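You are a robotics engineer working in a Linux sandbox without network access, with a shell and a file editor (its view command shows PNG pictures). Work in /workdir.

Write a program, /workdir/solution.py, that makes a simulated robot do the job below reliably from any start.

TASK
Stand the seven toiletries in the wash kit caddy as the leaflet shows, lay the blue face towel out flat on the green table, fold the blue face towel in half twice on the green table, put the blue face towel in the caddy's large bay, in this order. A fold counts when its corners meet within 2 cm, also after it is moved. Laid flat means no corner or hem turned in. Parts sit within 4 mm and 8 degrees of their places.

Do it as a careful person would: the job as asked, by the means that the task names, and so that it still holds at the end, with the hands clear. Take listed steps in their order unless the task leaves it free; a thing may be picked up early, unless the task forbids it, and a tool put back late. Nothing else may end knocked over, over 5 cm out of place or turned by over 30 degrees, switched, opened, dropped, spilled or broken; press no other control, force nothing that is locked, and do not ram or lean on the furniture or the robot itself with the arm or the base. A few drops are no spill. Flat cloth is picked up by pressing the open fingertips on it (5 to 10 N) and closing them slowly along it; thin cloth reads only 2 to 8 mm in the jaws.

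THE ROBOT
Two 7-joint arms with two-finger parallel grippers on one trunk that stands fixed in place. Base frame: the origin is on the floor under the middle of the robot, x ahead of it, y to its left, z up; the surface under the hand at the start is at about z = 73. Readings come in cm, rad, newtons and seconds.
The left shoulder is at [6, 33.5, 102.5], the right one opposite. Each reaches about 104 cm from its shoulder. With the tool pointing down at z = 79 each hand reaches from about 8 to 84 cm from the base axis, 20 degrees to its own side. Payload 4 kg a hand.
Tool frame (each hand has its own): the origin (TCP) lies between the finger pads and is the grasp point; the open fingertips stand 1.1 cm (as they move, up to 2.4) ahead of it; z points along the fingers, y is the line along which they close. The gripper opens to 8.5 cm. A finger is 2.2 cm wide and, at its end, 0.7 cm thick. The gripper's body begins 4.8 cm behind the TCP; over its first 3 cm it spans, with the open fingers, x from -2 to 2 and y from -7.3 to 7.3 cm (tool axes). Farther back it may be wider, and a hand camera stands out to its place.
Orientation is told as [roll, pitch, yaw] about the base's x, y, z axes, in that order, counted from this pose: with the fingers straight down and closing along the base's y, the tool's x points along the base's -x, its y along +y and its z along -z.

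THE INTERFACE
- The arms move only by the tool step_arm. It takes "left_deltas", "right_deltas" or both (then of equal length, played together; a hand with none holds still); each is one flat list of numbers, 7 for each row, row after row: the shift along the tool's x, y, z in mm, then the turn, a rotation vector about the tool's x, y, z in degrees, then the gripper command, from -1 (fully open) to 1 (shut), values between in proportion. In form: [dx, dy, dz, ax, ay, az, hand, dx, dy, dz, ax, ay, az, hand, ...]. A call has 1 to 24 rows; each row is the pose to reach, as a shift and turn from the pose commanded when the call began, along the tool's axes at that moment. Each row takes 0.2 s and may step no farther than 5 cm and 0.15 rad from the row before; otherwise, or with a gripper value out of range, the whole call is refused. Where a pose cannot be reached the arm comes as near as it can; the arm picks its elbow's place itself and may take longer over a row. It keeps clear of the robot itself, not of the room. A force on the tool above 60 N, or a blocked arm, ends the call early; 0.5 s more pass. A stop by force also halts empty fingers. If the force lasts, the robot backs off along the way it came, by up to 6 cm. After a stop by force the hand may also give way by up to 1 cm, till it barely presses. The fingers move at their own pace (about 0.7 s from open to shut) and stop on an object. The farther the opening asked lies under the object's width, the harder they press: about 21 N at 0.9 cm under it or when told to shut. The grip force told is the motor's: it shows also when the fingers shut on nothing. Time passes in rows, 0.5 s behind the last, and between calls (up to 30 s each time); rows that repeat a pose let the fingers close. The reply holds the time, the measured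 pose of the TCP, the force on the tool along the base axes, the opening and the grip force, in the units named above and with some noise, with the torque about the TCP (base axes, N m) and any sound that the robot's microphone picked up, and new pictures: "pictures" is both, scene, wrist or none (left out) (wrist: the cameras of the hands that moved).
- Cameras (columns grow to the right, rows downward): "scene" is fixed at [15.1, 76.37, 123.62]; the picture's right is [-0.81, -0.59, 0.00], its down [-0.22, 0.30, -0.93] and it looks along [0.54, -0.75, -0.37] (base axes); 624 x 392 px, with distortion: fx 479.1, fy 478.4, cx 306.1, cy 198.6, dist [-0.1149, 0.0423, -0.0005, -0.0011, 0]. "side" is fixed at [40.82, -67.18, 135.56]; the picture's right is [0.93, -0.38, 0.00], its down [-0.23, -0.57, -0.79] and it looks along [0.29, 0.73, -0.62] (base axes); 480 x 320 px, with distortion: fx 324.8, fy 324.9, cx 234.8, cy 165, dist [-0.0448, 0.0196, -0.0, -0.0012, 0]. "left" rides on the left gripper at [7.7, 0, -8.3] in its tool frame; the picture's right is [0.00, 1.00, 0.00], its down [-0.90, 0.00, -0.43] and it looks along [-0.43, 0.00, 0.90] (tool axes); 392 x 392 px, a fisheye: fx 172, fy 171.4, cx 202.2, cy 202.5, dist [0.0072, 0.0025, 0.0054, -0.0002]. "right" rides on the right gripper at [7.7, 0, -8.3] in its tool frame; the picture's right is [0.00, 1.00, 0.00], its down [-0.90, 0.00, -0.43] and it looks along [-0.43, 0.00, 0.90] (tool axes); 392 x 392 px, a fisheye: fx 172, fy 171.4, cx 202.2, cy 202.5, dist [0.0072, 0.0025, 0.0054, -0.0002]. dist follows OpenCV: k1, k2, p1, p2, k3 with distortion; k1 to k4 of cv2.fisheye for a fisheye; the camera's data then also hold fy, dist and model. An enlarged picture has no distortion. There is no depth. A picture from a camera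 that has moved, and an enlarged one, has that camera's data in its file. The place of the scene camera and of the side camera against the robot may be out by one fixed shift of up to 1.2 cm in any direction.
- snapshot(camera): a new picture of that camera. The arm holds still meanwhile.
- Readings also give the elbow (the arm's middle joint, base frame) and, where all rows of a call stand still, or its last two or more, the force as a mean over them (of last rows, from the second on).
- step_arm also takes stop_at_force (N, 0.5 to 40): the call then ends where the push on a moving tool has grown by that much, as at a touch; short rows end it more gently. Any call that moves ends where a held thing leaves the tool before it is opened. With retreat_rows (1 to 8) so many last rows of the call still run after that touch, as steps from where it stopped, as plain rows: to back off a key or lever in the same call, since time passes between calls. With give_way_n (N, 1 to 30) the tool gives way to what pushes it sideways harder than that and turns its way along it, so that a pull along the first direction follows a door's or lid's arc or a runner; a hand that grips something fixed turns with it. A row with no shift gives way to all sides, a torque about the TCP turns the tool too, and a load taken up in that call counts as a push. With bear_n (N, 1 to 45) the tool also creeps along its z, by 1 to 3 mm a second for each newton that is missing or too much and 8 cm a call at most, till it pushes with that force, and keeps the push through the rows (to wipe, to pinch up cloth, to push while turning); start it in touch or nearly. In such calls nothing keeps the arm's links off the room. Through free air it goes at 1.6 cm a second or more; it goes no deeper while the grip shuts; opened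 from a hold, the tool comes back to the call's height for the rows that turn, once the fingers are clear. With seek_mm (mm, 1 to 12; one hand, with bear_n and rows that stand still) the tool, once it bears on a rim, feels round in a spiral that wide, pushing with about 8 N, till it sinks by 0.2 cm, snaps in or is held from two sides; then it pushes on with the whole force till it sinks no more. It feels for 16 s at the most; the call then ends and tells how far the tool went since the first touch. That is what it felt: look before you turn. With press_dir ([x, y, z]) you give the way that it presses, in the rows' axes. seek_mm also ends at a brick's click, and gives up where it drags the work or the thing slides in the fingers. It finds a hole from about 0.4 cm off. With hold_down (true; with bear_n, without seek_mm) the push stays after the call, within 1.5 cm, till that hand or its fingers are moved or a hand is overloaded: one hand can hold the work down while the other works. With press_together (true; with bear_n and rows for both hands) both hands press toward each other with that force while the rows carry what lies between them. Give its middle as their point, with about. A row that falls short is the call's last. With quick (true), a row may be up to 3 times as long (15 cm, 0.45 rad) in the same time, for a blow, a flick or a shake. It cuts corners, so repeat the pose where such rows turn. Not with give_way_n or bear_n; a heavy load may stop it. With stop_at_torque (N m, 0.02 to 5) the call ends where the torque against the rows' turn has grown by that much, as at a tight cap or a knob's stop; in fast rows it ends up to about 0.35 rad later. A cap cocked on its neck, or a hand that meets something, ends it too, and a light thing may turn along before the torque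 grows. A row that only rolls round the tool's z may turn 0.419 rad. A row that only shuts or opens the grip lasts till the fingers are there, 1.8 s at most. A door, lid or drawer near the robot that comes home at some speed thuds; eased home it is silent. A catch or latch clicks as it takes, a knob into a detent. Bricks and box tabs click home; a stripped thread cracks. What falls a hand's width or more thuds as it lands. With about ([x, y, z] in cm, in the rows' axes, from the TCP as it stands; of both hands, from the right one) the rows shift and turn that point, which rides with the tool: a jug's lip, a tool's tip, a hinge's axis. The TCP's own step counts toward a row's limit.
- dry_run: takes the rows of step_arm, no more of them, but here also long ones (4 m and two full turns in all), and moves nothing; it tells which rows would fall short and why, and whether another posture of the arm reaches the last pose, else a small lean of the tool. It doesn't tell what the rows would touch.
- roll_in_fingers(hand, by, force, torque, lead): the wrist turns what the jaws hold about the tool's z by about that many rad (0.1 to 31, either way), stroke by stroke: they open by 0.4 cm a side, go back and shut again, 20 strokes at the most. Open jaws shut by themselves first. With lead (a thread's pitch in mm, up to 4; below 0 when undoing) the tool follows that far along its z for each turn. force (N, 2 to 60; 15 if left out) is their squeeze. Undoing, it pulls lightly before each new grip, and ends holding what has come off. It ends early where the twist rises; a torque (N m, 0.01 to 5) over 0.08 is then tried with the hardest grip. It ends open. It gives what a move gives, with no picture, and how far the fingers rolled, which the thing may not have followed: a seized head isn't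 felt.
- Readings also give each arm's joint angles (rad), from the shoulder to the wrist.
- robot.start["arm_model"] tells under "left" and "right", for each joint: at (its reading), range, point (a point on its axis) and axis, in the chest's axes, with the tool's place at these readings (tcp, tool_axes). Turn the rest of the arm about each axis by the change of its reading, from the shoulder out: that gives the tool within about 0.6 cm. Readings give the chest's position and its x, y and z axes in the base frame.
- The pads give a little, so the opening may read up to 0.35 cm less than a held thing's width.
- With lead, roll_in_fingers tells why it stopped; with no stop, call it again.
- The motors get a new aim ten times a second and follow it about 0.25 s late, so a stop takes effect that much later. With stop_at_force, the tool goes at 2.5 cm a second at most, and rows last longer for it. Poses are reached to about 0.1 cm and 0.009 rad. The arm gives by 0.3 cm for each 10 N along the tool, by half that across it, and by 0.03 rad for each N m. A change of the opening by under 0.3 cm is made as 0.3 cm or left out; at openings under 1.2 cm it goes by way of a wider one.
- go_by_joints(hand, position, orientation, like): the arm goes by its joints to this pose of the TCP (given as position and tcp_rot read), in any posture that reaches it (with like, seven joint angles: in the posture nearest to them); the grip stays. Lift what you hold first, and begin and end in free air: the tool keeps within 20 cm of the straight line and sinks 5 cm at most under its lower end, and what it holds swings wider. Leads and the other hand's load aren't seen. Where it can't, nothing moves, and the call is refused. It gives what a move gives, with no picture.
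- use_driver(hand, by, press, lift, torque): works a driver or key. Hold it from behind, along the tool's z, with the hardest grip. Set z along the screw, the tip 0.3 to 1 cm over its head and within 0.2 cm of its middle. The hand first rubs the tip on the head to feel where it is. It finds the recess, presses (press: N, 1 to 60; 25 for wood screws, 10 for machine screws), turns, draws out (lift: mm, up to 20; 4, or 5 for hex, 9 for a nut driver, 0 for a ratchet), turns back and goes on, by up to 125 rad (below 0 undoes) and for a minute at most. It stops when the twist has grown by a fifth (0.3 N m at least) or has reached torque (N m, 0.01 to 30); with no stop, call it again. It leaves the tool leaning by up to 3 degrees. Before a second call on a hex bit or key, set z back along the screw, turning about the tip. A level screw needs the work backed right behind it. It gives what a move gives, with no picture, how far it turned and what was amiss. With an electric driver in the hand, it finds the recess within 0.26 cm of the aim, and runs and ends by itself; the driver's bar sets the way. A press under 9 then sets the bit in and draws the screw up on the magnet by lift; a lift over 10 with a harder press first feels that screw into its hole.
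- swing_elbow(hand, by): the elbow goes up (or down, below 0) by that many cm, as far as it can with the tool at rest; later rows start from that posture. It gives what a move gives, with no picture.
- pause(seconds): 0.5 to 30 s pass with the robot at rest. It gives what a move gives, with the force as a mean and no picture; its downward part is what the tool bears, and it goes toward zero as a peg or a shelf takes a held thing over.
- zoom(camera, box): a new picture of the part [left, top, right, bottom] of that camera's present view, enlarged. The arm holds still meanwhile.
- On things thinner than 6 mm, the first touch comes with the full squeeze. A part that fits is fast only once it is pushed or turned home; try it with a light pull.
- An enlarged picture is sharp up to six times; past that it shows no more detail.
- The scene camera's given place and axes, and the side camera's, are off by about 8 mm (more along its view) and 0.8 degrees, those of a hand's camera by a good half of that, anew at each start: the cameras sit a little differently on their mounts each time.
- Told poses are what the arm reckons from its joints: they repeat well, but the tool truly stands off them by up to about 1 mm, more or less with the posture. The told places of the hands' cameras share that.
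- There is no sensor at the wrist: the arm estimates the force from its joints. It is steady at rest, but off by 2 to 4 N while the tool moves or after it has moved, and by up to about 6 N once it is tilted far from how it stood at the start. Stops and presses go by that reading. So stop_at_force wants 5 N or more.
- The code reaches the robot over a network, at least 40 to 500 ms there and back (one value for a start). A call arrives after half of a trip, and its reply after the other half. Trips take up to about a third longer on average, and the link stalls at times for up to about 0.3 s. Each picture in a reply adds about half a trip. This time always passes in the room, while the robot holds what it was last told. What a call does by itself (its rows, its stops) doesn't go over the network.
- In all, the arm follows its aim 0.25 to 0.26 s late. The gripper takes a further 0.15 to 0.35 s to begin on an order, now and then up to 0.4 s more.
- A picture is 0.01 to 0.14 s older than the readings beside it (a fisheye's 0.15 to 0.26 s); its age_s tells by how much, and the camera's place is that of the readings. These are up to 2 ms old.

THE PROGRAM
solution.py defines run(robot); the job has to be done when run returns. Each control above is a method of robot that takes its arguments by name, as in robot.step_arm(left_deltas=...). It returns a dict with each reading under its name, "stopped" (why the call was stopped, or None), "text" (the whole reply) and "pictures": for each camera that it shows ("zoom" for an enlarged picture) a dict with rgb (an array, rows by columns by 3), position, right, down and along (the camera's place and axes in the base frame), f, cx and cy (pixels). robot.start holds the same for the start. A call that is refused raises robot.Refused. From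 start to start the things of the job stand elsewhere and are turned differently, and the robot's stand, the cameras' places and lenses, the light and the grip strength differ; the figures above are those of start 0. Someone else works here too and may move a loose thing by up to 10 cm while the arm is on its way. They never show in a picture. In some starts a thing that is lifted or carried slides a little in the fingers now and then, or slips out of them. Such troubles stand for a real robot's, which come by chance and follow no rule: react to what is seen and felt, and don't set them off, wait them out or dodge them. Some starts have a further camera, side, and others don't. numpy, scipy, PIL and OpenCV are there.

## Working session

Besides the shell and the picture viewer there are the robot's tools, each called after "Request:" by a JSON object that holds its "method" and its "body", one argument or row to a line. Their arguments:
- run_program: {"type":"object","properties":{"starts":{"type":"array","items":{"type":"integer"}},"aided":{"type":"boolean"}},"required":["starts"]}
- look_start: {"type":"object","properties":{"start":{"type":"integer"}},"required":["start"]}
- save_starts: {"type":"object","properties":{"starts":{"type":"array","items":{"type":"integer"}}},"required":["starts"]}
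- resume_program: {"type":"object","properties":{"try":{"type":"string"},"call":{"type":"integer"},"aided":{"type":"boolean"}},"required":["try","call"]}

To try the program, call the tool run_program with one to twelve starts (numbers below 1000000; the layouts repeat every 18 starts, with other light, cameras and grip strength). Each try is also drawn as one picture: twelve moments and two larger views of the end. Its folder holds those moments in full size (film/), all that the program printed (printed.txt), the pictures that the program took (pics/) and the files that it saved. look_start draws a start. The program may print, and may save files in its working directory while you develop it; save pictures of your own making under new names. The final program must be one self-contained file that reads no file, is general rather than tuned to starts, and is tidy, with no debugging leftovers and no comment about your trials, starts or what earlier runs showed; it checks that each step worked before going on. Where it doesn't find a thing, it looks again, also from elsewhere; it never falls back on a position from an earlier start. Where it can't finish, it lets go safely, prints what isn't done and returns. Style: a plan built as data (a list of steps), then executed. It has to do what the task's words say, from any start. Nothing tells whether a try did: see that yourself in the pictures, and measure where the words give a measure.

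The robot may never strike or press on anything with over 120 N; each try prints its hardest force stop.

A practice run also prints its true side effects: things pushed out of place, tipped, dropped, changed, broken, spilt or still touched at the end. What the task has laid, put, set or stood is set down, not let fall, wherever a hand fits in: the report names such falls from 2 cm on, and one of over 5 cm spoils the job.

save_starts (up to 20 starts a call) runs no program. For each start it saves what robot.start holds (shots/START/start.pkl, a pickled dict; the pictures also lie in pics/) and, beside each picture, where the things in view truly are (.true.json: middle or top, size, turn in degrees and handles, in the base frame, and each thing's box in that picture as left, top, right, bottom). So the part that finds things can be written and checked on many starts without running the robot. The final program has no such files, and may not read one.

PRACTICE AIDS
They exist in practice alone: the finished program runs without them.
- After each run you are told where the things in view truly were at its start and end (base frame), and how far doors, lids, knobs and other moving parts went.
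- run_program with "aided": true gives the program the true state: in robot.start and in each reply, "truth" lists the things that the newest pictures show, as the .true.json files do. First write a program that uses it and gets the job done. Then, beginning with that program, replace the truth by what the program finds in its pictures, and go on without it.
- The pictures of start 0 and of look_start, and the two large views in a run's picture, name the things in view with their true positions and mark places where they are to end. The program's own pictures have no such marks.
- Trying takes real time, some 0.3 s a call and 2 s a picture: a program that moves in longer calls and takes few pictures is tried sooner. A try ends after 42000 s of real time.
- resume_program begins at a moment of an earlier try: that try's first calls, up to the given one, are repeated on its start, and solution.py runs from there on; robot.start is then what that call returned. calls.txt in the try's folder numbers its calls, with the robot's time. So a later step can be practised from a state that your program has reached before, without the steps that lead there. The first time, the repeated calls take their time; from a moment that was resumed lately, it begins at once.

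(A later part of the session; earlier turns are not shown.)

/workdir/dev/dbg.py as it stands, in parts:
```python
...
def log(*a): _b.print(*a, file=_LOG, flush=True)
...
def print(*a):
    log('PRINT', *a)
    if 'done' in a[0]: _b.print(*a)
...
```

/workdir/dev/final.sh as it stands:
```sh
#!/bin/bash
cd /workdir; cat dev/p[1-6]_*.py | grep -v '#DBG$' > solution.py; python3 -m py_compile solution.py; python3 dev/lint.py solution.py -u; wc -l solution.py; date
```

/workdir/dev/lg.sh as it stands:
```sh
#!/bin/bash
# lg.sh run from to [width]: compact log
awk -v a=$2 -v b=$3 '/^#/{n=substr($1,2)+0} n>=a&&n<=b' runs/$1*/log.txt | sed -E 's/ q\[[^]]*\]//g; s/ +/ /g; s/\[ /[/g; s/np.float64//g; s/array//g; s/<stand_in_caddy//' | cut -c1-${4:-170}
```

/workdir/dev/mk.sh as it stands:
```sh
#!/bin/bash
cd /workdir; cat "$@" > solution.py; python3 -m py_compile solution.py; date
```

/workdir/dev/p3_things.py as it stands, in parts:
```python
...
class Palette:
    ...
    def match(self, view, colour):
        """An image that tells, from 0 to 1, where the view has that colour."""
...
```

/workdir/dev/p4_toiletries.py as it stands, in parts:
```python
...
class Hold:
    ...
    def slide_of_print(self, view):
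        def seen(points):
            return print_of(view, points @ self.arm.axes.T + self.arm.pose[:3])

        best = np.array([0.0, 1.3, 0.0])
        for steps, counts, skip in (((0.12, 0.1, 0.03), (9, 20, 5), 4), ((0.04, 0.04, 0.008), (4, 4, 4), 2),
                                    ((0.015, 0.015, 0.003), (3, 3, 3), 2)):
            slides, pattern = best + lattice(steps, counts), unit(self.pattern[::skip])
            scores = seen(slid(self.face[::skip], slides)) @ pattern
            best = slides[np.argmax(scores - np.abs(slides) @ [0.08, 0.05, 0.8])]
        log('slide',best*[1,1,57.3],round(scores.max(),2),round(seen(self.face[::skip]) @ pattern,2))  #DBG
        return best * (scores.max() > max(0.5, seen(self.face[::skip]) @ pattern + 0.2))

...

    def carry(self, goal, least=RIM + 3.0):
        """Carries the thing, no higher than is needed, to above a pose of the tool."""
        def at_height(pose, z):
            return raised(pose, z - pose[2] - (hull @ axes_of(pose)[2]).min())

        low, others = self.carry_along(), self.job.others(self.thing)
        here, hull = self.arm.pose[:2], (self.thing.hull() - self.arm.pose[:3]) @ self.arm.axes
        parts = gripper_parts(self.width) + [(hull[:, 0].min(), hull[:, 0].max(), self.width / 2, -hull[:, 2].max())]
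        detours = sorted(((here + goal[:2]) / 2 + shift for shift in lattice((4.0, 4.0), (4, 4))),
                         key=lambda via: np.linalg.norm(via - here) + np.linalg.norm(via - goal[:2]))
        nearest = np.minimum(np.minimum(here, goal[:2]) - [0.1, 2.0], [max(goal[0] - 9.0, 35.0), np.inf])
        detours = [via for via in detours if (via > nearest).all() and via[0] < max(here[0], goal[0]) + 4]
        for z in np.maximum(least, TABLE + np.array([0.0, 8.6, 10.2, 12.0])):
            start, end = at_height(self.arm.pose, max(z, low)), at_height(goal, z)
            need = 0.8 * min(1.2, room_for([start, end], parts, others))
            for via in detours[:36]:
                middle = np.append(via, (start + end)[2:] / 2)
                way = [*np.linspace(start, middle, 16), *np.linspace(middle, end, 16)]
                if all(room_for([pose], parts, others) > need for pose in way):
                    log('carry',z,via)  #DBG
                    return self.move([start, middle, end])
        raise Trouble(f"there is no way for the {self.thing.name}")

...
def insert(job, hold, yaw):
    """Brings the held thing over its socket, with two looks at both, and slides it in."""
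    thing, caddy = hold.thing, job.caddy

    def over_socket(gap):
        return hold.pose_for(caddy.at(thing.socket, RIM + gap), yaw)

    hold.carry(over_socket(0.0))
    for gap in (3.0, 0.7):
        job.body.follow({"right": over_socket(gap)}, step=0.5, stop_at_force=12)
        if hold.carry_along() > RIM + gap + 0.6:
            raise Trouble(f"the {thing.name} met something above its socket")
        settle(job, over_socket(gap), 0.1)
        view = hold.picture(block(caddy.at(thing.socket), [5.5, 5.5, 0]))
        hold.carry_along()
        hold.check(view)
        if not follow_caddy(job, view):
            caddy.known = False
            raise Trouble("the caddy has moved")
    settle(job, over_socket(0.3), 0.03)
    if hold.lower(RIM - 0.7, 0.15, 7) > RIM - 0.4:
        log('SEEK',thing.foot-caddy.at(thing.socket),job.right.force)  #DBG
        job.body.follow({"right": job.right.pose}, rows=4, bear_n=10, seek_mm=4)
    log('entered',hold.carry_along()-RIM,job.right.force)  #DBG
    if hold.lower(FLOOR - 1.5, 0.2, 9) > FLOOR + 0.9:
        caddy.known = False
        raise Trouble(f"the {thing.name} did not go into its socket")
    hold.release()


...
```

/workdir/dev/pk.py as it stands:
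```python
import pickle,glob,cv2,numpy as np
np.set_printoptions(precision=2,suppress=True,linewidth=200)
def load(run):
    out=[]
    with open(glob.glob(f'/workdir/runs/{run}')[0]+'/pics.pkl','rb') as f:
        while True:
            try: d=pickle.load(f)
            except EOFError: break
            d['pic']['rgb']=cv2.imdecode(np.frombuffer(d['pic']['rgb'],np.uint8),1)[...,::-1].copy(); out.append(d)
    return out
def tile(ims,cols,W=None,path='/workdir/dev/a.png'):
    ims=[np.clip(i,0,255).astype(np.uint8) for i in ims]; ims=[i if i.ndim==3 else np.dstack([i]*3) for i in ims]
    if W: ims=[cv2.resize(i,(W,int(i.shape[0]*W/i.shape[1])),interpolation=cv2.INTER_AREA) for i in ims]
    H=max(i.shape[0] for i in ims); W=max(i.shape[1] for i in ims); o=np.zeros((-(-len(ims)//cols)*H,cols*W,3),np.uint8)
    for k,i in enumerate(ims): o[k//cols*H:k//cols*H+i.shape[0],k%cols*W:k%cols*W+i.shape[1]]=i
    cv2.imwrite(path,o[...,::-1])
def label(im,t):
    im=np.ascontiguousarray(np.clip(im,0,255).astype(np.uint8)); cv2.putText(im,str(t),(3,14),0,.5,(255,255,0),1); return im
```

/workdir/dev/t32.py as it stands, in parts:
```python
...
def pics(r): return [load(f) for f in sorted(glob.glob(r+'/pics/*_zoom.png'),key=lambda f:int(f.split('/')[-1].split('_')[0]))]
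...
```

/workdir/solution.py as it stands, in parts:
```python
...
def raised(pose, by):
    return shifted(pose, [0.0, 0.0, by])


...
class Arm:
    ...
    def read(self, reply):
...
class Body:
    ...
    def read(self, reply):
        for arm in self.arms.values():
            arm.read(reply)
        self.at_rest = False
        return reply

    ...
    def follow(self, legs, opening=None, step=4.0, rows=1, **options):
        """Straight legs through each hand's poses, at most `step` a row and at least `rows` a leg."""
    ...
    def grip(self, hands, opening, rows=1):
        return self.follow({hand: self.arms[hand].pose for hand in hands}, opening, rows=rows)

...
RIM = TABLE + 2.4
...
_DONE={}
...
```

Request:
{"method": "run_program", "body": {
  "starts": [412,414,416,417,419,420],
  "aided": true
}}

```text
start 412: the program ran to its end; ended at 726 s after 414 calls; force stops 0; side effects: none; picture: runs/036_start412/film.png
truly, at the start (base frame, cm): wash kit caddy middle [63.7, -26.0, 74.2], turned -89.0 degrees; shampoo bottle middle [42.2, -27.5, 77.4], turned 37.0 degrees; cologne bottle middle [48.6, -40.3, 77.4], turned 114.0 degrees; mouthwash bottle middle [59.6, -40.8, 76.9], turned -61.0 degrees; lotion bottle middle [70.3, -40.2, 77.0], turned 5.0 degrees; soap box middle [42.3, -16.4, 76.6], turned 85.0 degrees; toothpaste box middle [40.8, -33.6, 78.2], turned 6.0 degrees; talc box middle [46.6, 1.3, 76.8], turned 51.0 degrees; blue face towel middle [62.4, 3.3, 74.8], its own corners [[61.7, 6.0, 73.3], [52.0, -4.1, 75.0], [64.9, -8.6, 73.3], [72.3, 14.2, 73.3]], 42% lying open; green table top [69.7, 22.0, 73.0], turned -90.0 degrees; caddy's large bay top [68.5, -25.9, 73.4], turned -89.0 degrees; price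 block middle [41.2, 20.0, 75.0], turned -90.0 degrees; red plug middle [49.2, -52.2, 73.5], turned 0.0 degrees; orange plug middle [44.6, -52.2, 73.5], turned 0.0 degrees; green plug middle [40.2, -52.1, 73.6], turned 0.0 degrees; blue plug middle [53.7, -63.5, 73.6], turned 0.0 degrees
truly, at the end (base frame, cm): wash kit caddy middle [63.7, -26.0, 74.2], turned -89.0 degrees; shampoo bottle middle [56.8, -19.4, 77.8], turned 17.0 degrees; cologne bottle middle [56.8, -23.9, 77.8], turned 117.0 degrees; mouthwash bottle middle [56.9, -28.5, 77.3], turned -58.0 degrees; lotion bottle middle [57.0, -32.9, 77.4], turned 122.0 degrees; soap box middle [51.6, -20.6, 77.0], turned 91.0 degrees; toothpaste box middle [51.5, -26.8, 78.6], turned 91.0 degrees; talc box middle [51.7, -32.2, 77.2], turned 91.0 degrees; blue face towel middle [62.4, 3.3, 74.8], its own corners [[61.7, 6.0, 73.3], [52.0, -4.1, 75.0], [64.9, -8.6, 73.3], [72.3, 14.2, 73.3]], 42% lying open; green table top [69.7, 22.0, 73.0], turned -90.0 degrees; caddy's large bay top [68.5, -25.9, 73.4], turned -89.0 degrees; red plug middle [49.2, -52.2, 73.5], turned 0.0 degrees; wash kit leaflet middle [91.5, -22.6, 86.3], turned -86.0 degrees; orange plug middle [44.6, -52.2, 73.5], turned 0.0 degrees; yellow t-shirt middle [56.9, 43.0, 75.2], its own corners (two of the hem, then the upper outer ends) [[51.8, 40.7, 73.3], [57.3, 43.6, 73.2], [60.1, 36.8, 73.1], [52.5, 54.5, 73.1]], the middle of its top edge [61.4, 46.5, 73.2], 22% lying open; green plug middle [40.2, -52.1, 73.6], turned 0.0 degrees
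all steps are done

start 414: the program ran to its end; ended at 855 s after 469 calls; force stops 0; side effects: none; picture: runs/036_start414/film.png
truly, at the start (base frame, cm): wash kit caddy middle [68.3, -17.0, 74.2], turned -90.0 degrees; shampoo bottle middle [42.0, -16.0, 77.4], turned -10.0 degrees; cologne bottle middle [73.1, -32.0, 77.4], turned 170.0 degrees; mouthwash bottle middle [41.9, -29.4, 76.9], turned -152.0 degrees; lotion bottle middle [61.0, -31.9, 77.0], turned 88.0 degrees; soap box middle [48.8, -13.9, 76.6], turned -121.0 degrees; toothpaste box middle [50.9, -31.6, 78.2], turned -32.0 degrees; talc box middle [51.5, 11.9, 76.8], turned 148.0 degrees; blue face towel middle [67.7, 12.7, 74.7], its own corners [[66.6, 15.3, 73.3], [58.6, 10.3, 76.1], [74.8, 0.6, 73.3], [75.7, 25.5, 73.6]], 44% lying open; green table top [74.7, 32.0, 73.0], turned -90.0 degrees; caddy's large bay top [73.1, -17.0, 73.4], turned -90.0 degrees; price block middle [46.2, 30.0, 75.0], turned -90.0 degrees; green plug middle [45.2, -42.1, 73.6], turned 0.0 degrees; orange plug middle [49.6, -42.2, 73.5], turned 0.0 degrees; red plug middle [54.2, -42.2, 73.5], turned 0.0 degrees
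truly, at the end (base frame, cm): wash kit caddy middle [68.3, -16.8, 74.2], turned -90.0 degrees; shampoo bottle middle [61.4, -10.2, 77.8], turned 29.0 degrees; cologne bottle middle [61.4, -14.7, 77.8], turned 173.0 degrees; mouthwash bottle middle [61.4, -19.3, 77.3], turned -180.0 degrees; lotion bottle middle [61.6, -23.7, 77.4], turned 62.0 degrees; soap box middle [56.2, -11.3, 77.0], turned -90.0 degrees; toothpaste box middle [56.3, -17.5, 78.6], turned -89.0 degrees; talc box middle [56.2, -22.9, 77.2], turned -90.0 degrees; blue face towel middle [67.7, 12.7, 74.7], its own corners [[66.6, 15.3, 73.3], [58.6, 10.3, 76.1], [74.8, 0.6, 73.3], [75.7, 25.5, 73.6]], 44% lying open; green table top [74.7, 32.0, 73.0], turned -90.0 degrees; caddy's large bay top [73.1, -16.8, 73.4], turned -90.0 degrees; price block middle [46.2, 30.0, 75.0], turned -90.0 degrees; red plug middle [54.2, -42.2, 73.5], turned 0.0 degrees; orange plug middle [49.6, -42.2, 73.5], turned 0.0 degrees; yellow t-shirt middle [61.9, 53.0, 75.2], its own corners (two of the hem, then the upper outer ends) [[56.9, 50.6, 73.3], [62.3, 53.6, 73.2], [65.1, 46.8, 73.1], [57.5, 64.5, 73.1]], the middle of its top edge [66.4, 56.5, 73.2], 22% lying open; green plug middle [45.2, -42.1, 73.6], turned 0.0 degrees
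all steps are done

start 416: the program ran to its end; ended at 954 s after 515 calls; force stops 0; side effects: none; picture: runs/036_start416/film.png
truly, at the start (base frame, cm): wash kit caddy middle [57.4, -16.0, 74.2], turned -89.0 degrees; shampoo bottle middle [40.8, -1.1, 77.4], turned 1.0 degrees; cologne bottle middle [39.0, -16.7, 77.4], turned 36.0 degrees; mouthwash bottle middle [64.3, -30.3, 76.9], turned -156.0 degrees; lotion bottle middle [37.6, -29.9, 77.0], turned -138.0 degrees; soap box middle [37.1, -9.7, 76.6], turned -42.0 degrees; toothpaste box middle [41.5, 5.9, 78.2], turned -48.0 degrees; talc box middle [37.5, -23.3, 76.8], turned 70.0 degrees; blue face towel middle [53.6, 15.2, 74.7], its own corners [[52.5, 16.9, 73.3], [43.3, 11.5, 75.1], [60.1, 2.4, 73.3], [63.2, 27.4, 73.5]], 44% lying open; green table top [64.7, 32.0, 73.0], turned -90.0 degrees; caddy's large bay top [62.2, -15.9, 73.4], turned -89.0 degrees; price block middle [36.2, 30.0, 75.0], turned -90.0 degrees; wash kit leaflet middle [84.8, -13.8, 86.3], turned -89.0 degrees; red plug middle [44.2, -42.2, 73.5], turned 0.0 degrees; orange plug middle [39.6, -42.2, 73.5], turned 0.0 degrees; yellow t-shirt middle [51.9, 53.0, 75.2], its own corners (two of the hem, then the upper outer ends) [[46.9, 50.7, 73.3], [52.3, 53.6, 73.2], [55.1, 46.8, 73.1], [47.5, 64.5, 73.1]], the middle of its top edge [56.4, 56.5, 73.2], 22% lying open
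truly, at the end (base frame, cm): wash kit caddy middle [60.1, -16.0, 74.2], turned -94.0 degrees; shampoo bottle middle [53.6, -9.0, 77.8], turned -1.0 degrees; cologne bottle middle [53.4, -13.4, 77.8], turned 19.0 degrees; mouthwash bottle middle [53.0, -17.9, 77.3], turned -158.0 degrees; lotion bottle middle [52.6, -22.3, 77.4], turned -169.0 degrees; soap box middle [48.4, -9.7, 77.0], turned 86.0 degrees; toothpaste box middle [47.9, -15.8, 78.6], turned -94.0 degrees; talc box middle [47.5, -21.2, 77.2], turned 86.0 degrees; blue face towel middle [53.6, 15.2, 74.7], its own corners [[52.5, 16.9, 73.3], [43.3, 11.5, 75.1], [60.1, 2.4, 73.3], [63.2, 27.4, 73.5]], 44% lying open; green table top [64.7, 32.0, 73.0], turned -90.0 degrees; caddy's large bay top [64.9, -16.4, 73.4], turned -94.0 degrees; wash kit leaflet middle [84.8, -13.8, 86.3], turned -89.0 degrees; yellow t-shirt middle [51.9, 53.0, 75.2], its own corners (two of the hem, then the upper outer ends) [[46.9, 50.7, 73.3], [52.3, 53.6, 73.2], [55.1, 46.8, 73.1], [47.5, 64.5, 73.1]], the middle of its top edge [56.4, 56.5, 73.2], 22% lying open; red plug middle [44.2, -42.2, 73.5], turned 0.0 degrees; price block middle [36.2, 30.0, 75.0], turned -90.0 degrees; orange plug middle [39.6, -42.2, 73.5], turned 0.0 degrees
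all steps are done

start 417: the program ran to its end; ended at 819 s after 470 calls; force stops 0; side effects: none; picture: runs/036_start417/film.png
truly, at the start (base frame, cm): wash kit caddy middle [58.4, -29.1, 74.2], turned -93.0 degrees; shampoo bottle middle [68.4, -43.4, 77.4], turned -44.0 degrees; cologne bottle middle [44.8, -13.1, 77.4], turned 26.0 degrees; mouthwash bottle middle [38.1, -22.8, 76.9], turned -10.0 degrees; lotion bottle middle [32.4, -44.2, 77.0], turned -16.0 degrees; soap box middle [33.1, -13.0, 76.6], turned 93.0 degrees; toothpaste box middle [34.6, -36.3, 78.2], turned -118.0 degrees; talc box middle [40.7, 2.2, 76.8], turned -25.0 degrees; blue face towel middle [59.9, 7.0, 74.7], its own corners [[59.0, 8.7, 73.3], [49.3, 3.5, 74.7], [66.5, -6.6, 73.3], [70.2, 18.6, 73.5]], 46% lying open; green table top [64.7, 22.0, 73.0], turned -90.0 degrees; caddy's large bay top [63.2, -29.4, 73.4], turned -93.0 degrees; price block middle [36.2, 20.0, 75.0], turned -90.0 degrees; red plug middle [44.2, -52.2, 73.5], turned 0.0 degrees; orange plug middle [39.6, -52.2, 73.5], turned 0.0 degrees; wash kit leaflet middle [86.8, -20.3, 86.3], turned -94.0 degrees; green plug middle [35.2, -52.1, 73.6], turned 0.0 degrees
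truly, at the end (base frame, cm): wash kit caddy middle [58.5, -28.9, 74.2], turned -94.0 degrees; shampoo bottle middle [52.0, -21.7, 77.8], turned -48.0 degrees; cologne bottle middle [51.7, -26.3, 77.8], turned 25.0 degrees; mouthwash bottle middle [51.4, -30.8, 77.3], turned -11.0 degrees; lotion bottle middle [51.1, -35.1, 77.4], turned -18.0 degrees; soap box middle [46.7, -22.5, 77.0], turned 86.0 degrees; toothpaste box middle [46.3, -28.6, 78.6], turned -94.0 degrees; talc box middle [46.1, -34.1, 77.2], turned 87.0 degrees; blue face towel middle [59.9, 7.0, 74.7], its own corners [[59.0, 8.7, 73.3], [49.3, 3.5, 74.7], [66.5, -6.6, 73.3], [70.2, 18.6, 73.5]], 46% lying open; green table top [64.7, 22.0, 73.0], turned -90.0 degrees; caddy's large bay top [63.3, -29.2, 73.4], turned -94.0 degrees; red plug middle [44.2, -52.2, 73.5], turned 0.0 degrees; orange plug middle [39.6, -52.2, 73.5], turned 0.0 degrees; yellow t-shirt middle [51.9, 43.0, 75.2], its own corners (two of the hem, then the upper outer ends) [[46.9, 40.7, 73.3], [52.3, 43.6, 73.2], [55.1, 36.8, 73.1], [47.5, 54.5, 73.1]], the middle of its top edge [56.4, 46.5, 73.2], 22% lying open; wash kit leaflet middle [86.8, -20.3, 86.3], turned -94.0 degrees; green plug middle [35.2, -52.1, 73.6], turned 0.0 degrees
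all steps are done

start 419: the program ran to its end; ended at 849 s after 524 calls; force stops 0; side effects: none; picture: runs/036_start419/film.png
truly, at the start (base frame, cm): wash kit caddy middle [58.3, -27.0, 74.2], turned -90.0 degrees; shampoo bottle middle [36.6, -33.6, 77.4], turned -1.0 degrees; cologne bottle middle [44.3, -41.9, 77.4], turned 39.0 degrees; mouthwash bottle middle [67.0, -42.8, 76.9], turned 49.0 degrees; lotion bottle middle [37.2, -41.5, 77.0], turned -69.0 degrees; soap box middle [35.0, -5.3, 76.6], turned 148.0 degrees; toothpaste box middle [36.0, -16.1, 78.2], turned -170.0 degrees; talc box middle [50.7, -42.9, 76.8], turned 161.0 degrees; blue face towel middle [52.0, 4.5, 74.8], its own corners [[51.5, 6.2, 73.3], [43.2, 0.3, 75.7], [60.4, -6.6, 73.3], [57.8, 18.4, 73.5]], 43% lying open; green table top [64.7, 22.0, 73.0], turned -90.0 degrees; caddy's large bay top [63.1, -27.0, 73.4], turned -90.0 degrees; price block middle [36.2, 20.0, 75.0], turned -90.0 degrees; red plug middle [44.2, -52.2, 73.5], turned 0.0 degrees; orange plug middle [39.6, -52.2, 73.5], turned 0.0 degrees; green plug middle [35.2, -52.1, 73.6], turned 0.0 degrees; blue plug middle [48.7, -63.6, 73.6], turned 0.0 degrees
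truly, at the end (base frame, cm): wash kit caddy middle [58.3, -26.9, 74.2], turned -90.0 degrees; shampoo bottle middle [51.4, -20.4, 77.8], turned 9.0 degrees; cologne bottle middle [51.4, -24.9, 77.8], turned 4.0 degrees; mouthwash bottle middle [51.5, -29.3, 77.3], turned 51.0 degrees; lotion bottle middle [51.4, -33.7, 77.4], turned -66.0 degrees; soap box middle [46.1, -21.4, 77.0], turned -90.0 degrees; toothpaste box middle [46.2, -27.6, 78.6], turned 90.0 degrees; talc box middle [46.1, -32.9, 77.2], turned -90.0 degrees; blue face towel middle [52.0, 4.5, 74.8], its own corners [[51.5, 6.2, 73.3], [43.2, 0.3, 75.7], [60.4, -6.6, 73.3], [57.8, 18.4, 73.5]], 43% lying open; green table top [64.7, 22.0, 73.0], turned -90.0 degrees; caddy's large bay top [63.1, -26.9, 73.4], turned -90.0 degrees; wash kit leaflet middle [84.8, -23.7, 86.3], turned -89.0 degrees; red plug middle [44.2, -52.2, 73.5], turned 0.0 degrees; yellow t-shirt middle [51.9, 43.0, 75.2], its own corners (two of the hem, then the upper outer ends) [[46.9, 40.7, 73.3], [52.3, 43.6, 73.2], [55.1, 36.8, 73.1], [47.5, 54.5, 73.1]], the middle of its top edge [56.4, 46.5, 73.2], 22% lying open; orange plug middle [39.6, -52.2, 73.5], turned 0.0 degrees; green plug middle [35.2, -52.1, 73.6], turned 0.0 degrees
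all steps are done

start 420: the program ran to its end; ended at 656 s after 423 calls; force stops 0; side effects: none; picture: runs/036_start420/film.png
truly, at the start (base frame, cm): wash kit caddy middle [63.3, -32.0, 74.2], turned -90.0 degrees; shampoo bottle middle [44.3, -32.8, 77.4], turned -42.0 degrees; cologne bottle middle [39.4, -41.2, 77.4], turned 7.0 degrees; mouthwash bottle middle [71.7, -45.8, 76.9], turned 12.0 degrees; lotion bottle middle [45.2, -43.7, 77.0], turned -156.0 degrees; soap box middle [45.2, -11.3, 76.6], turned 144.0 degrees; toothpaste box middle [43.0, -17.0, 78.2], turned -163.0 degrees; talc box middle [43.0, -21.8, 76.8], turned 161.0 degrees; blue face towel middle [61.6, 0.7, 74.6], its own corners [[60.7, 2.2, 73.3], [52.3, -3.7, 75.3], [69.8, -10.9, 73.3], [69.3, 14.8, 73.5]], 45% lying open; green table top [69.7, 17.0, 73.0], turned -90.0 degrees; caddy's large bay top [68.1, -32.0, 73.4], turned -90.0 degrees; price block middle [41.2, 15.0, 75.0], turned -90.0 degrees; orange plug middle [44.6, -57.2, 73.5], turned 0.0 degrees; red plug middle [49.2, -57.2, 73.5], turned 0.0 degrees; green plug middle [40.2, -57.1, 73.6], turned 0.0 degrees; yellow t-shirt middle [56.9, 38.0, 75.2], its own corners (two of the hem, then the upper outer ends) [[51.8, 35.7, 73.3], [57.3, 38.6, 73.2], [60.1, 31.8, 73.1], [52.5, 49.5, 73.1]], the middle of its top edge [61.4, 41.5, 73.2], 22% lying open
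truly, at the end (base frame, cm): wash kit caddy middle [63.3, -31.9, 74.2], turned -90.0 degrees; shampoo bottle middle [56.4, -25.4, 77.8], turned -41.0 degrees; cologne bottle middle [56.3, -29.9, 77.8], turned -21.0 degrees; mouthwash bottle middle [56.4, -34.3, 77.3], turned 14.0 degrees; lotion bottle middle [56.4, -38.7, 77.4], turned 133.0 degrees; soap box middle [51.2, -26.4, 77.0], turned -90.0 degrees; toothpaste box middle [51.3, -32.6, 78.6], turned -90.0 degrees; talc box middle [51.2, -38.0, 77.2], turned -90.0 degrees; blue face towel middle [61.6, 0.7, 74.6], its own corners [[60.7, 2.2, 73.3], [52.3, -3.7, 75.3], [69.8, -10.9, 73.3], [69.3, 14.8, 73.5]], 45% lying open; green table top [69.7, 17.0, 73.0], turned -90.0 degrees; caddy's large bay top [68.1, -31.9, 73.4], turned -90.0 degrees; wash kit leaflet middle [89.5, -28.8, 86.3], turned -92.0 degrees; red plug middle [49.2, -57.2, 73.5], turned 0.0 degrees; orange plug middle [44.6, -57.2, 73.5], turned 0.0 degrees; green plug middle [40.2, -57.1, 73.6], turned 0.0 degrees; red dish middle [42.9, 72.0, 73.7], turned -90.0 degrees
all steps are done
```

```bash
cd /workdir && for d in runs/036_*; do echo "== ${d: -3}"; grep -E "^(INJECT|PRINT|push|LYING|ENDS)" $d/log.txt | sed -E 's/ +/ /g; s/\[ /[/g; s/LYING [a-z]+ [a-z]+ err \[[^]]*\] at/L/; s/ \{.*//; s/PRINT stand the [a-z]+ [a-z]+ in the caddy://; s/push \[([^ ]+ [^ ]+)[^]]*\] \[([^ ]+ [^ ]+)[^]]*\]/PUSH \1 > \2/' | tr '\n' ';' | cut -c1-800; echo; done
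```

```text
== 412
INJECT topple in bay lotion bottle; injected;L [68.5 -24.8 74.6] yaw 89;INJECT laid at wall 5.0; injected;L [68.8 -37. 74.1] yaw 1;ENDS True;L [68.9 -40. 74.1] yaw 1;L [68.5 -27.5 74.5] yaw 92;PRINT all steps are done;

== 414
INJECT topple in bay lotion bottle; injected;L [72. -15.9 74.6] yaw 99;INJECT laid at wall 2.0; injected;L [70.1 -27.9 74.2] yaw 1;ENDS True;L [70.2 -30.8 74.2] yaw 1;L [73. -18.5 74.6] yaw -92;L [73.2 -18.3 74.6] yaw -93;L [73.1 -18.4 74.6] yaw -92;PRINT all steps are done;

== 416
INJECT topple in bay lotion bottle; injected;L [62. -14.8 74.6] yaw 90;INJECT laid at wall -4.0; injected;L [53.7 -27.2 74.2] yaw -178;ENDS True;L [53.8 -30.2 74.2] yaw -179;L [66.1 -14.2 74.6] yaw -119; the lotion bottle slipped out of the fingers;L [65. -15.5 74.6] yaw -123; the caddy has moved; the soap box slipped out of the fingers;PRINT all steps are done;

== 417
 the cologne bottle slipped out of the fingers;INJECT topple in bay soap box; injected;L [63. -27.3 75.9] yaw -94;INJECT laid at wall -5.5; injected;L [52.2 -40.2 75.5] yaw -5;ENDS True;L [51.9 -43.2 75.5] yaw -5;L [63.2 -30.9 75.9] yaw -95;PRINT all steps are done;

== 419
INJECT topple in bay toothpaste box; injected;L [62.7 -24.2 74.9] yaw 90;INJECT laid at wall -4.0; injected;L [54.4 -38. 74.5] yaw 0;ENDS False;PUSH 47.17 -37.91 > 54.29 -41.34;L [60.1 -38.7 74.5] yaw 7;ENDS False;PUSH 52.99 -39.46 > 60.47 -42.01;L [65.8 -38.8 74.5] yaw 9;ENDS False;PUSH 65.26 -35.7 > 65.72 -38.56;L [66. -40.5 74.5] yaw 9;L [63.1 -28.5 74.9] yaw 92;PRINT all steps are done;

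== 420
INJECT topple in bay lotion bottle; injected;L [65.9 -31. 74.6] yaw 95;INJECT laid at wall 6.5; injected;L [69.8 -43. 74.2] yaw 180;ENDS True;L [69.8 -46.1 74.2] yaw 180;L [72. -30.4 74.6] yaw -121;PRINT all steps are done;
```

```bash
cd /workdir; n=$(awk '/^#/{n=substr($1,2)+0} /caddy has moved/{print n; exit}' runs/036_start416/log.txt); dev/lg.sh 036_start416 $((n-9)) $((n+2)) 150; cd dev; python3 - <<E
from pk import *
import glob,pickle,cv2,numpy as np
f=open('/workdir/runs/036_start416/pics.pkl','rb'); ims=[]
while True:
    try: d=pickle.load(f)
    except EOFError: break
    if $n-9<=d['n']<=$n+8:
        t=d['truth']; print(d['n'],t['wash kit caddy']['centre'],t['soap box']['centre'],t['soap box'].get('tilt'))
        ims.append(cv2.resize(cv2.imdecode(np.frombuffer(d['pic']['rgb'],np.uint8),1),(280,280)))
cv2.imwrite('a.png',np.hstack(ims[:4]))
E
```

```text
#353 696s zoom pick<attempt<execute
still 1.0 0.0
#354 700s step take<pick<attempt<execute R[37.04 -9.72 77.47][0 0 -132] F[0 0 0] w6.05 g0
#355 702s step grip<take<pick<attempt<execute R[37.02 -9.73 77.45][0 0 -132] F[0 0 0] w4.99 g21
#357 703s zoom picture<study<pick<attempt<execute
gripped [-0.04 0.04 4.45] True
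carry 78.4 [41.07 -10.18]
#358 709s step carry<insert<attempt<execute R[45.09 -10.68 82.92][0 0 1] F[-4 1 0] w4.99 g16
#359 710s step insert<attempt<execute R[45.1 -10.61 82.93][0 0 1] F[-4 0 0] w4.99 g16
#361 712s zoom picture<insert<attempt<execute
slide [0.38 3.37 -0.46] 0.77 0.04
SLID [0.31 0.04 7.81]
caddy [-0. 0.36 -0. ] 0.2 54
PRINT stand the soap box in the caddy: the caddy has moved
carry 79.9 [41.06 -10.17]
#362 718s step carry<put_aside<let_go_safely<attempt<execute R[37.07 -9.78 87.6 ][0 0 -132] F[0 -2 -1] w4.99 g16
#363 724s step lower<set_down<put_aside<let_go_safely<attempt<execute R[37.08 -9.71 81.21][0 0 -131] F[-1 -1 -2] w4.99 g16 STOP stopped in row 23 (rig
353 [57.4, -16.0, 74.2] [37.1, -9.7, 76.6] 0
357 [57.4, -16.0, 74.2] [37.0, -9.7, 76.6] 0
361 [60.1, -16.0, 74.2] [45.0, -10.6, 78.3] 0
369 [60.1, -16.0, 74.2] [37.2, -9.6, 76.6] 0
```

View /workdir/dev/a.png

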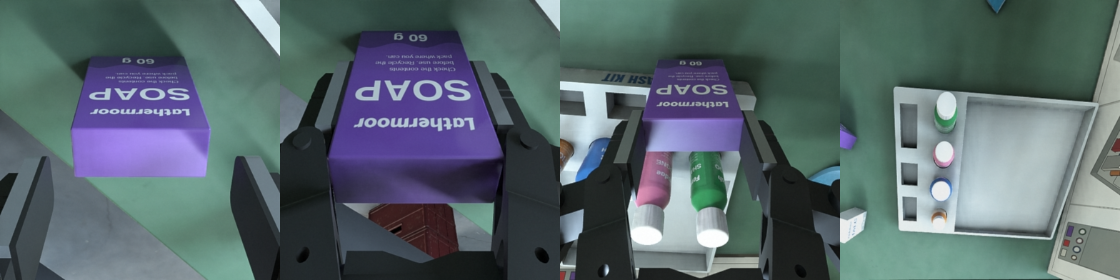

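```bash
cd /workdir && python3 - <<'E'
import glob,re,collections
S=collections.defaultdict(list)
for f in sorted(glob.glob('runs/0[1-3]*/log.txt')):
    name=None
    for l in open(f):
        m=re.match(r'grip (\w+) ',l)
        if m: name=m[1]
        if l.startswith('slide '): last=l
        if l.startswith('edges '): last=l
        if l.startswith('SLID'):
            v=re.findall(r'-?\d+\.?\d*(?:e[-+]\d+)?',last); d=float(v[1] if last[0]=='s' else v[0])
            if d>1: S[name].append(round(d,1))
for k,v in S.items(): print(k,len(v),sorted(v)[-8:])
E
```

```text
toothpaste 2 [1.7, 1.9]
soap 5 [3.0, 3.1, 3.2, 3.2, 3.4]
```

```bash
cd /workdir && python3 - <<'E'
def sub(f,a,b):
    s=open(f).read(); assert s.count(a)==1,(f,a); open(f,'w').write(s.replace(a,b))
f='dev/p4_toiletries.py'
sub(f,'def carry(self, goal, least=RIM + 3.0):','def carry(self, goal, least):')
sub(f,'''    hold.carry(over_socket(0.0))
    for gap in (3.0, 0.7):
''','''    room_to_slide = max(3.0, 0.85 * hold.width)
    hold.carry(over_socket(0.0), RIM + room_to_slide)
    for gap in (room_to_slide, 0.7):
''')
sub(f,'best = np.array([0.0, 1.3, 0.0])','best = np.array([0.0, 1.7, 0.0])')
sub(f,'(9, 20, 5), 4)','(9, 24, 5), 4)')
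E
grep -n "\.carry(" dev/p[1-6]_*.py | cut -c1-150
cat > dev/e19.py <<'E'

# the soap box is regripped 3.7 higher without the program knowing
_plan=make_plan
def make_plan(job): p=_plan(job); return [p[0],p[2],p[3],p[6]]
_pick=pick; _DONE=[]
def pick(job,thing):
    hold,yaw=_pick(job,thing)
    if thing.name=='soap box' and not _DONE:
        _DONE.append(1); log('INJECT slide'); b=job.body
        b.grip(['right'],hold.width+.7,3); b.follow({'right':raised(job.right.pose,3.7)},step=1); b.grip(['right'],hold.width-.6,3)
    return hold,yaw
E
dev/mk.sh dev/p[1-6]_*.py dev/e19.py dev/dbg.py && cd /tmp/chk && python3 -c "
import runpy; g=runpy.run_path('/workdir/solution.py'); print('loads')"
```

```text
dev/p4_toiletries.py:497:            self.carry(np.r_[caddy.at(SPARE_SPOT)[:2], pose[2:]] if caddy.known else self.taken_at, RIM + 4.5)
dev/p4_toiletries.py:625:    hold.carry(max(options, key=lambda option: option[0])[1], RIM + 1.5)
dev/p4_toiletries.py:637:    hold.carry(max(goals, key=merit), RIM + 1.5)
dev/p4_toiletries.py:732:    hold.carry(over_socket(0.0), RIM + room_to_slide)
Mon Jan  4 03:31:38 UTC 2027
loads
```

Request:
{"method": "run_program", "body": {
  "starts": [416,418,421],
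  "aided": true
}}

```text
start 416: the program ran to its end; ended at 243 s after 138 calls; force stops 0; side effects: none; picture: runs/037_start416/film.png
truly, at the start (base frame, cm): wash kit caddy middle [57.4, -16.0, 74.2], turned -89.0 degrees; shampoo bottle middle [40.8, -1.1, 77.4], turned 1.0 degrees; cologne bottle middle [39.0, -16.7, 77.4], turned 36.0 degrees; mouthwash bottle middle [64.3, -30.3, 76.9], turned -156.0 degrees; lotion bottle middle [37.6, -29.9, 77.0], turned -138.0 degrees; soap box middle [37.1, -9.7, 76.6], turned -42.0 degrees; toothpaste box middle [41.5, 5.9, 78.2], turned -48.0 degrees; talc box middle [37.5, -23.3, 76.8], turned 70.0 degrees; blue face towel middle [53.6, 15.2, 74.7], its own corners [[52.5, 16.9, 73.3], [43.3, 11.5, 75.1], [60.1, 2.4, 73.3], [63.2, 27.4, 73.5]], 44% lying open; green table top [64.7, 32.0, 73.0], turned -90.0 degrees; caddy's large bay top [62.2, -15.9, 73.4], turned -89.0 degrees; price block middle [36.2, 30.0, 75.0], turned -90.0 degrees; wash kit leaflet middle [84.8, -13.8, 86.3], turned -89.0 degrees; red plug middle [44.2, -42.2, 73.5], turned 0.0 degrees; orange plug middle [39.6, -42.2, 73.5], turned 0.0 degrees; yellow t-shirt middle [51.9, 53.0, 75.2], its own corners (two of the hem, then the upper outer ends) [[46.9, 50.7, 73.3], [52.3, 53.6, 73.2], [55.1, 46.8, 73.1], [47.5, 64.5, 73.1]], the middle of its top edge [56.4, 56.5, 73.2], 22% lying open
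truly, at the end (base frame, cm): wash kit caddy middle [57.4, -16.0, 74.2], turned -89.0 degrees; shampoo bottle middle [50.3, -9.6, 77.8], turned 4.0 degrees; cologne bottle middle [50.4, -14.0, 77.8], turned 24.0 degrees; mouthwash bottle middle [64.3, -30.3, 76.9], turned -156.0 degrees; lotion bottle middle [37.6, -29.9, 77.0], turned -138.0 degrees; soap box middle [45.2, -10.7, 77.0], turned 92.0 degrees; toothpaste box middle [41.5, 5.9, 78.2], turned -48.0 degrees; talc box middle [37.5, -23.3, 76.8], turned 70.0 degrees; blue face towel middle [53.6, 15.2, 74.7], its own corners [[52.5, 16.9, 73.3], [43.3, 11.5, 75.1], [60.1, 2.4, 73.3], [63.2, 27.4, 73.5]], 44% lying open; green table top [64.7, 32.0, 73.0], turned -90.0 degrees; caddy's large bay top [62.2, -15.9, 73.4], turned -89.0 degrees; yellow t-shirt middle [51.9, 53.0, 75.2], its own corners (two of the hem, then the upper outer ends) [[46.9, 50.7, 73.3], [52.3, 53.6, 73.2], [55.1, 46.8, 73.1], [47.5, 64.5, 73.1]], the middle of its top edge [56.4, 56.5, 73.2], 22% lying open; wash kit leaflet middle [84.8, -13.8, 86.3], turned -89.0 degrees; price block middle [36.2, 30.0, 75.0], turned -90.0 degrees; red plug middle [44.2, -42.2, 73.5], turned 0.0 degrees; orange plug middle [39.6, -42.2, 73.5], turned 0.0 degrees
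all steps are done

start 418: the program ran to its end; ended at 364 s after 210 calls; force stops 0; side effects: none; picture: runs/037_start418/film.png
truly, at the start (base frame, cm): wash kit caddy middle [63.4, -25.8, 74.2], turned -93.0 degrees; shampoo bottle middle [44.3, -26.0, 77.4], turned 79.0 degrees; cologne bottle middle [38.0, -29.1, 77.4], turned -10.0 degrees; mouthwash bottle middle [73.7, -42.8, 76.9], turned 171.0 degrees; lotion bottle middle [50.5, -39.9, 77.0], turned -23.0 degrees; soap box middle [41.3, -14.3, 76.6], turned -92.0 degrees; toothpaste box middle [41.9, -38.9, 78.2], turned -3.0 degrees; talc box middle [46.0, 1.6, 76.8], turned -122.0 degrees; blue face towel middle [59.4, 6.2, 74.7], its own corners [[58.2, 8.5, 73.3], [49.3, 1.5, 76.8], [62.3, -6.4, 73.3], [70.0, 17.3, 73.5]], 43% lying open; green table top [69.7, 22.0, 73.0], turned -90.0 degrees; caddy's large bay top [68.2, -26.1, 73.4], turned -93.0 degrees; price block middle [41.2, 20.0, 75.0], turned -90.0 degrees; red plug middle [49.2, -52.2, 73.5], turned 0.0 degrees; orange plug middle [44.6, -52.2, 73.5], turned 0.0 degrees; green plug middle [40.2, -52.1, 73.6], turned 0.0 degrees; yellow t-shirt middle [56.9, 43.0, 75.2], its own corners (two of the hem, then the upper outer ends) [[51.9, 40.6, 73.3], [57.3, 43.6, 73.2], [60.1, 36.8, 73.1], [52.5, 54.5, 73.1]], the middle of its top edge [61.4, 46.5, 73.2], 22% lying open
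truly, at the end (base frame, cm): wash kit caddy middle [63.4, -25.8, 74.2], turned -93.0 degrees; shampoo bottle middle [56.9, -18.9, 77.8], turned 100.0 degrees; cologne bottle middle [56.7, -23.3, 77.8], turned -13.0 degrees; mouthwash bottle middle [73.7, -42.8, 76.9], turned 171.0 degrees; lotion bottle middle [50.5, -39.9, 77.0], turned -23.0 degrees; soap box middle [51.7, -19.6, 77.0], turned -93.0 degrees; toothpaste box middle [41.9, -38.9, 78.2], turned -3.0 degrees; talc box middle [46.0, 1.6, 76.8], turned -122.0 degrees; blue face towel middle [59.4, 6.2, 74.7], its own corners [[58.2, 8.5, 73.3], [49.3, 1.5, 76.8], [62.3, -6.4, 73.3], [70.0, 17.3, 73.5]], 43% lying open; green table top [69.7, 22.0, 73.0], turned -90.0 degrees; caddy's large bay top [68.2, -26.1, 73.4], turned -93.0 degrees; wash kit leaflet middle [91.6, -19.9, 86.3], turned -90.0 degrees; yellow t-shirt middle [56.9, 43.0, 75.2], its own corners (two of the hem, then the upper outer ends) [[51.9, 40.6, 73.3], [57.3, 43.6, 73.2], [60.1, 36.8, 73.1], [52.5, 54.5, 73.1]], the middle of its top edge [61.4, 46.5, 73.2], 22% lying open; red plug middle [49.2, -52.2, 73.5], turned 0.0 degrees; red dish middle [42.9, 77.0, 73.7], turned -90.0 degrees; orange plug middle [44.6, -52.2, 73.5], turned 0.0 degrees
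all steps are done

start 421: the program ran to its end; ended at 254 s after 173 calls; force stops 0; side effects: none; picture: runs/037_start421/film.png
truly, at the start (base frame, cm): wash kit caddy middle [53.3, -22.0, 74.2], turned -90.0 degrees; shampoo bottle middle [49.2, -36.3, 77.4], turned -49.0 degrees; cologne bottle middle [32.7, -12.3, 77.4], turned 33.0 degrees; mouthwash bottle middle [27.9, -31.3, 76.9], turned 169.0 degrees; lotion bottle middle [35.5, -37.4, 77.0], turned -63.0 degrees; soap box middle [34.1, -29.9, 76.6], turned -82.0 degrees; toothpaste box middle [33.5, -18.9, 78.2], turned 113.0 degrees; talc box middle [33.1, 7.1, 76.8], turned 122.0 degrees; blue face towel middle [45.9, 9.2, 74.7], its own corners [[44.8, 10.5, 73.4], [36.7, 3.6, 75.1], [54.8, -1.8, 73.3], [52.9, 23.4, 73.5]], 44% lying open; green table top [59.7, 27.0, 73.0], turned -90.0 degrees; caddy's large bay top [58.1, -22.0, 73.4], turned -90.0 degrees; price block middle [31.2, 25.0, 75.0], turned -90.0 degrees; red plug middle [39.2, -47.2, 73.5], turned 0.0 degrees; orange plug middle [34.6, -47.2, 73.5], turned 0.0 degrees; blue plug middle [43.7, -58.6, 73.6], turned 0.0 degrees; green plug middle [30.2, -47.1, 73.6], turned 0.0 degrees
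truly, at the end (base frame, cm): wash kit caddy middle [53.3, -22.0, 74.2], turned -90.0 degrees; shampoo bottle middle [46.4, -15.4, 77.8], turned -47.0 degrees; cologne bottle middle [46.4, -19.8, 77.8], turned 50.0 degrees; mouthwash bottle middle [27.9, -31.3, 76.9], turned 169.0 degrees; lotion bottle middle [35.5, -37.4, 77.0], turned -63.0 degrees; soap box middle [41.1, -16.4, 77.0], turned 90.0 degrees; toothpaste box middle [33.5, -18.9, 78.2], turned 113.0 degrees; talc box middle [33.1, 7.1, 76.8], turned 122.0 degrees; blue face towel middle [45.9, 9.2, 74.7], its own corners [[44.8, 10.5, 73.4], [36.7, 3.6, 75.1], [54.8, -1.8, 73.3], [52.9, 23.4, 73.5]], 44% lying open; green table top [59.7, 27.0, 73.0], turned -90.0 degrees; caddy's large bay top [58.1, -22.0, 73.4], turned -90.0 degrees; yellow t-shirt middle [46.9, 48.0, 75.2], its own corners (two of the hem, then the upper outer ends) [[41.9, 45.7, 73.3], [47.3, 48.6, 73.2], [50.1, 41.8, 73.1], [42.5, 59.5, 73.1]], the middle of its top edge [51.4, 51.5, 73.2], 22% lying open; wash kit leaflet middle [80.5, -19.0, 86.3], turned -89.0 degrees; red plug middle [39.2, -47.2, 73.5], turned 0.0 degrees; orange plug middle [34.6, -47.2, 73.5], turned 0.0 degrees; price block middle [31.2, 25.0, 75.0], turned -90.0 degrees
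all steps are done
```

```bash
cd /workdir && for d in runs/037_*; do echo "== ${d: -3}"; awk '/INJECT/{f=1} f' $d/log.txt | grep -E "^(PRINT|slide|edges|SEEK|entered|stowed|carry|caddy)" | sed -E 's/ +/ /g; s/\[ /[/g' | cut -c1-60 | tr '\n' ';' | cut -c1-600; echo; done
```

```text
== 416
carry 79.65 [41.12 -10.21];slide [0. 3.6 -0.17] 0.85 -0.06;caddy [-0. 0.02 -0. ] 0.98 93;slide [-0.05 0.03 0. ] 0.9 0.7;caddy [0.02 0.01 0. ] 1.0 45;entered -0.7143255865195925 [-1.9 -0.1 -0.7];stowed soap box True;PRINT all steps are done;

== 418
carry 79.65 [46.49 -16.97];PRINT stand the soap box in the caddy: the soap box slipped ;carry 79.65 [47.82 -17.6 ];slide [0.03 -0.01 0. ] 0.97 0.87;caddy [0. 0.04 -0. ] 1.0 93;slide [0. -0. 0.] 0.9 0.9;caddy [0.03 -0.02 0. ] 1.0 51;entered -0.7323444919823885 [0.6 1.8 0.2];stowed soap box True;PRINT all steps are done;

== 421
PRINT stand the soap box in the caddy: the soap box slipped ;carry 79.65 [37.71 -23.24];slide [-0.04 -0.02 0. ] 0.97 0.58;caddy [-0.03 -0.03 -0. ] 1.0 81;slide [0.05 -0.04 -0.29] 0.93 0.88;caddy [-0. 0.07 0. ] 0.87 46;entered -0.7182543151118495 [-0.5 0.5 0.2];stowed soap box True;PRINT all steps are done;
```

```bash
cd /workdir && dev/final.sh && cp solution.py dev/final_038.py && diff dev/final_032.py solution.py | grep -c '^[<>]' && grep -n -i -E "open\(|pickle|imwrite|imread|truth|DBG|debug|[^.a-z]log\(|drop_now" solution.py; cd /tmp/chk && python3 -c "
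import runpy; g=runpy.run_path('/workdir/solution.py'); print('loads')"
```

```text
unused local index follow
unused local corners rectangle
unused local beside __init__
undefined self in top
unused local colour standing_scores
unused local common standing_scores
unused local edge edge_merit
unused local points edge_merit
unused local deck calibrate
unused local nearest carry
unused local gain push_clear
unused local spot stand_in_bay
unused local own_yaw plan_grip
unused local way __init__
unused local arms take_up
unused local arms let_go
unused local legs lay_out
unused local inward fold_away
unused local yaws fold_away
unused local middle ends
unused local arms let_go_safely
2256 solution.py
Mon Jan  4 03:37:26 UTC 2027
76
loads
```

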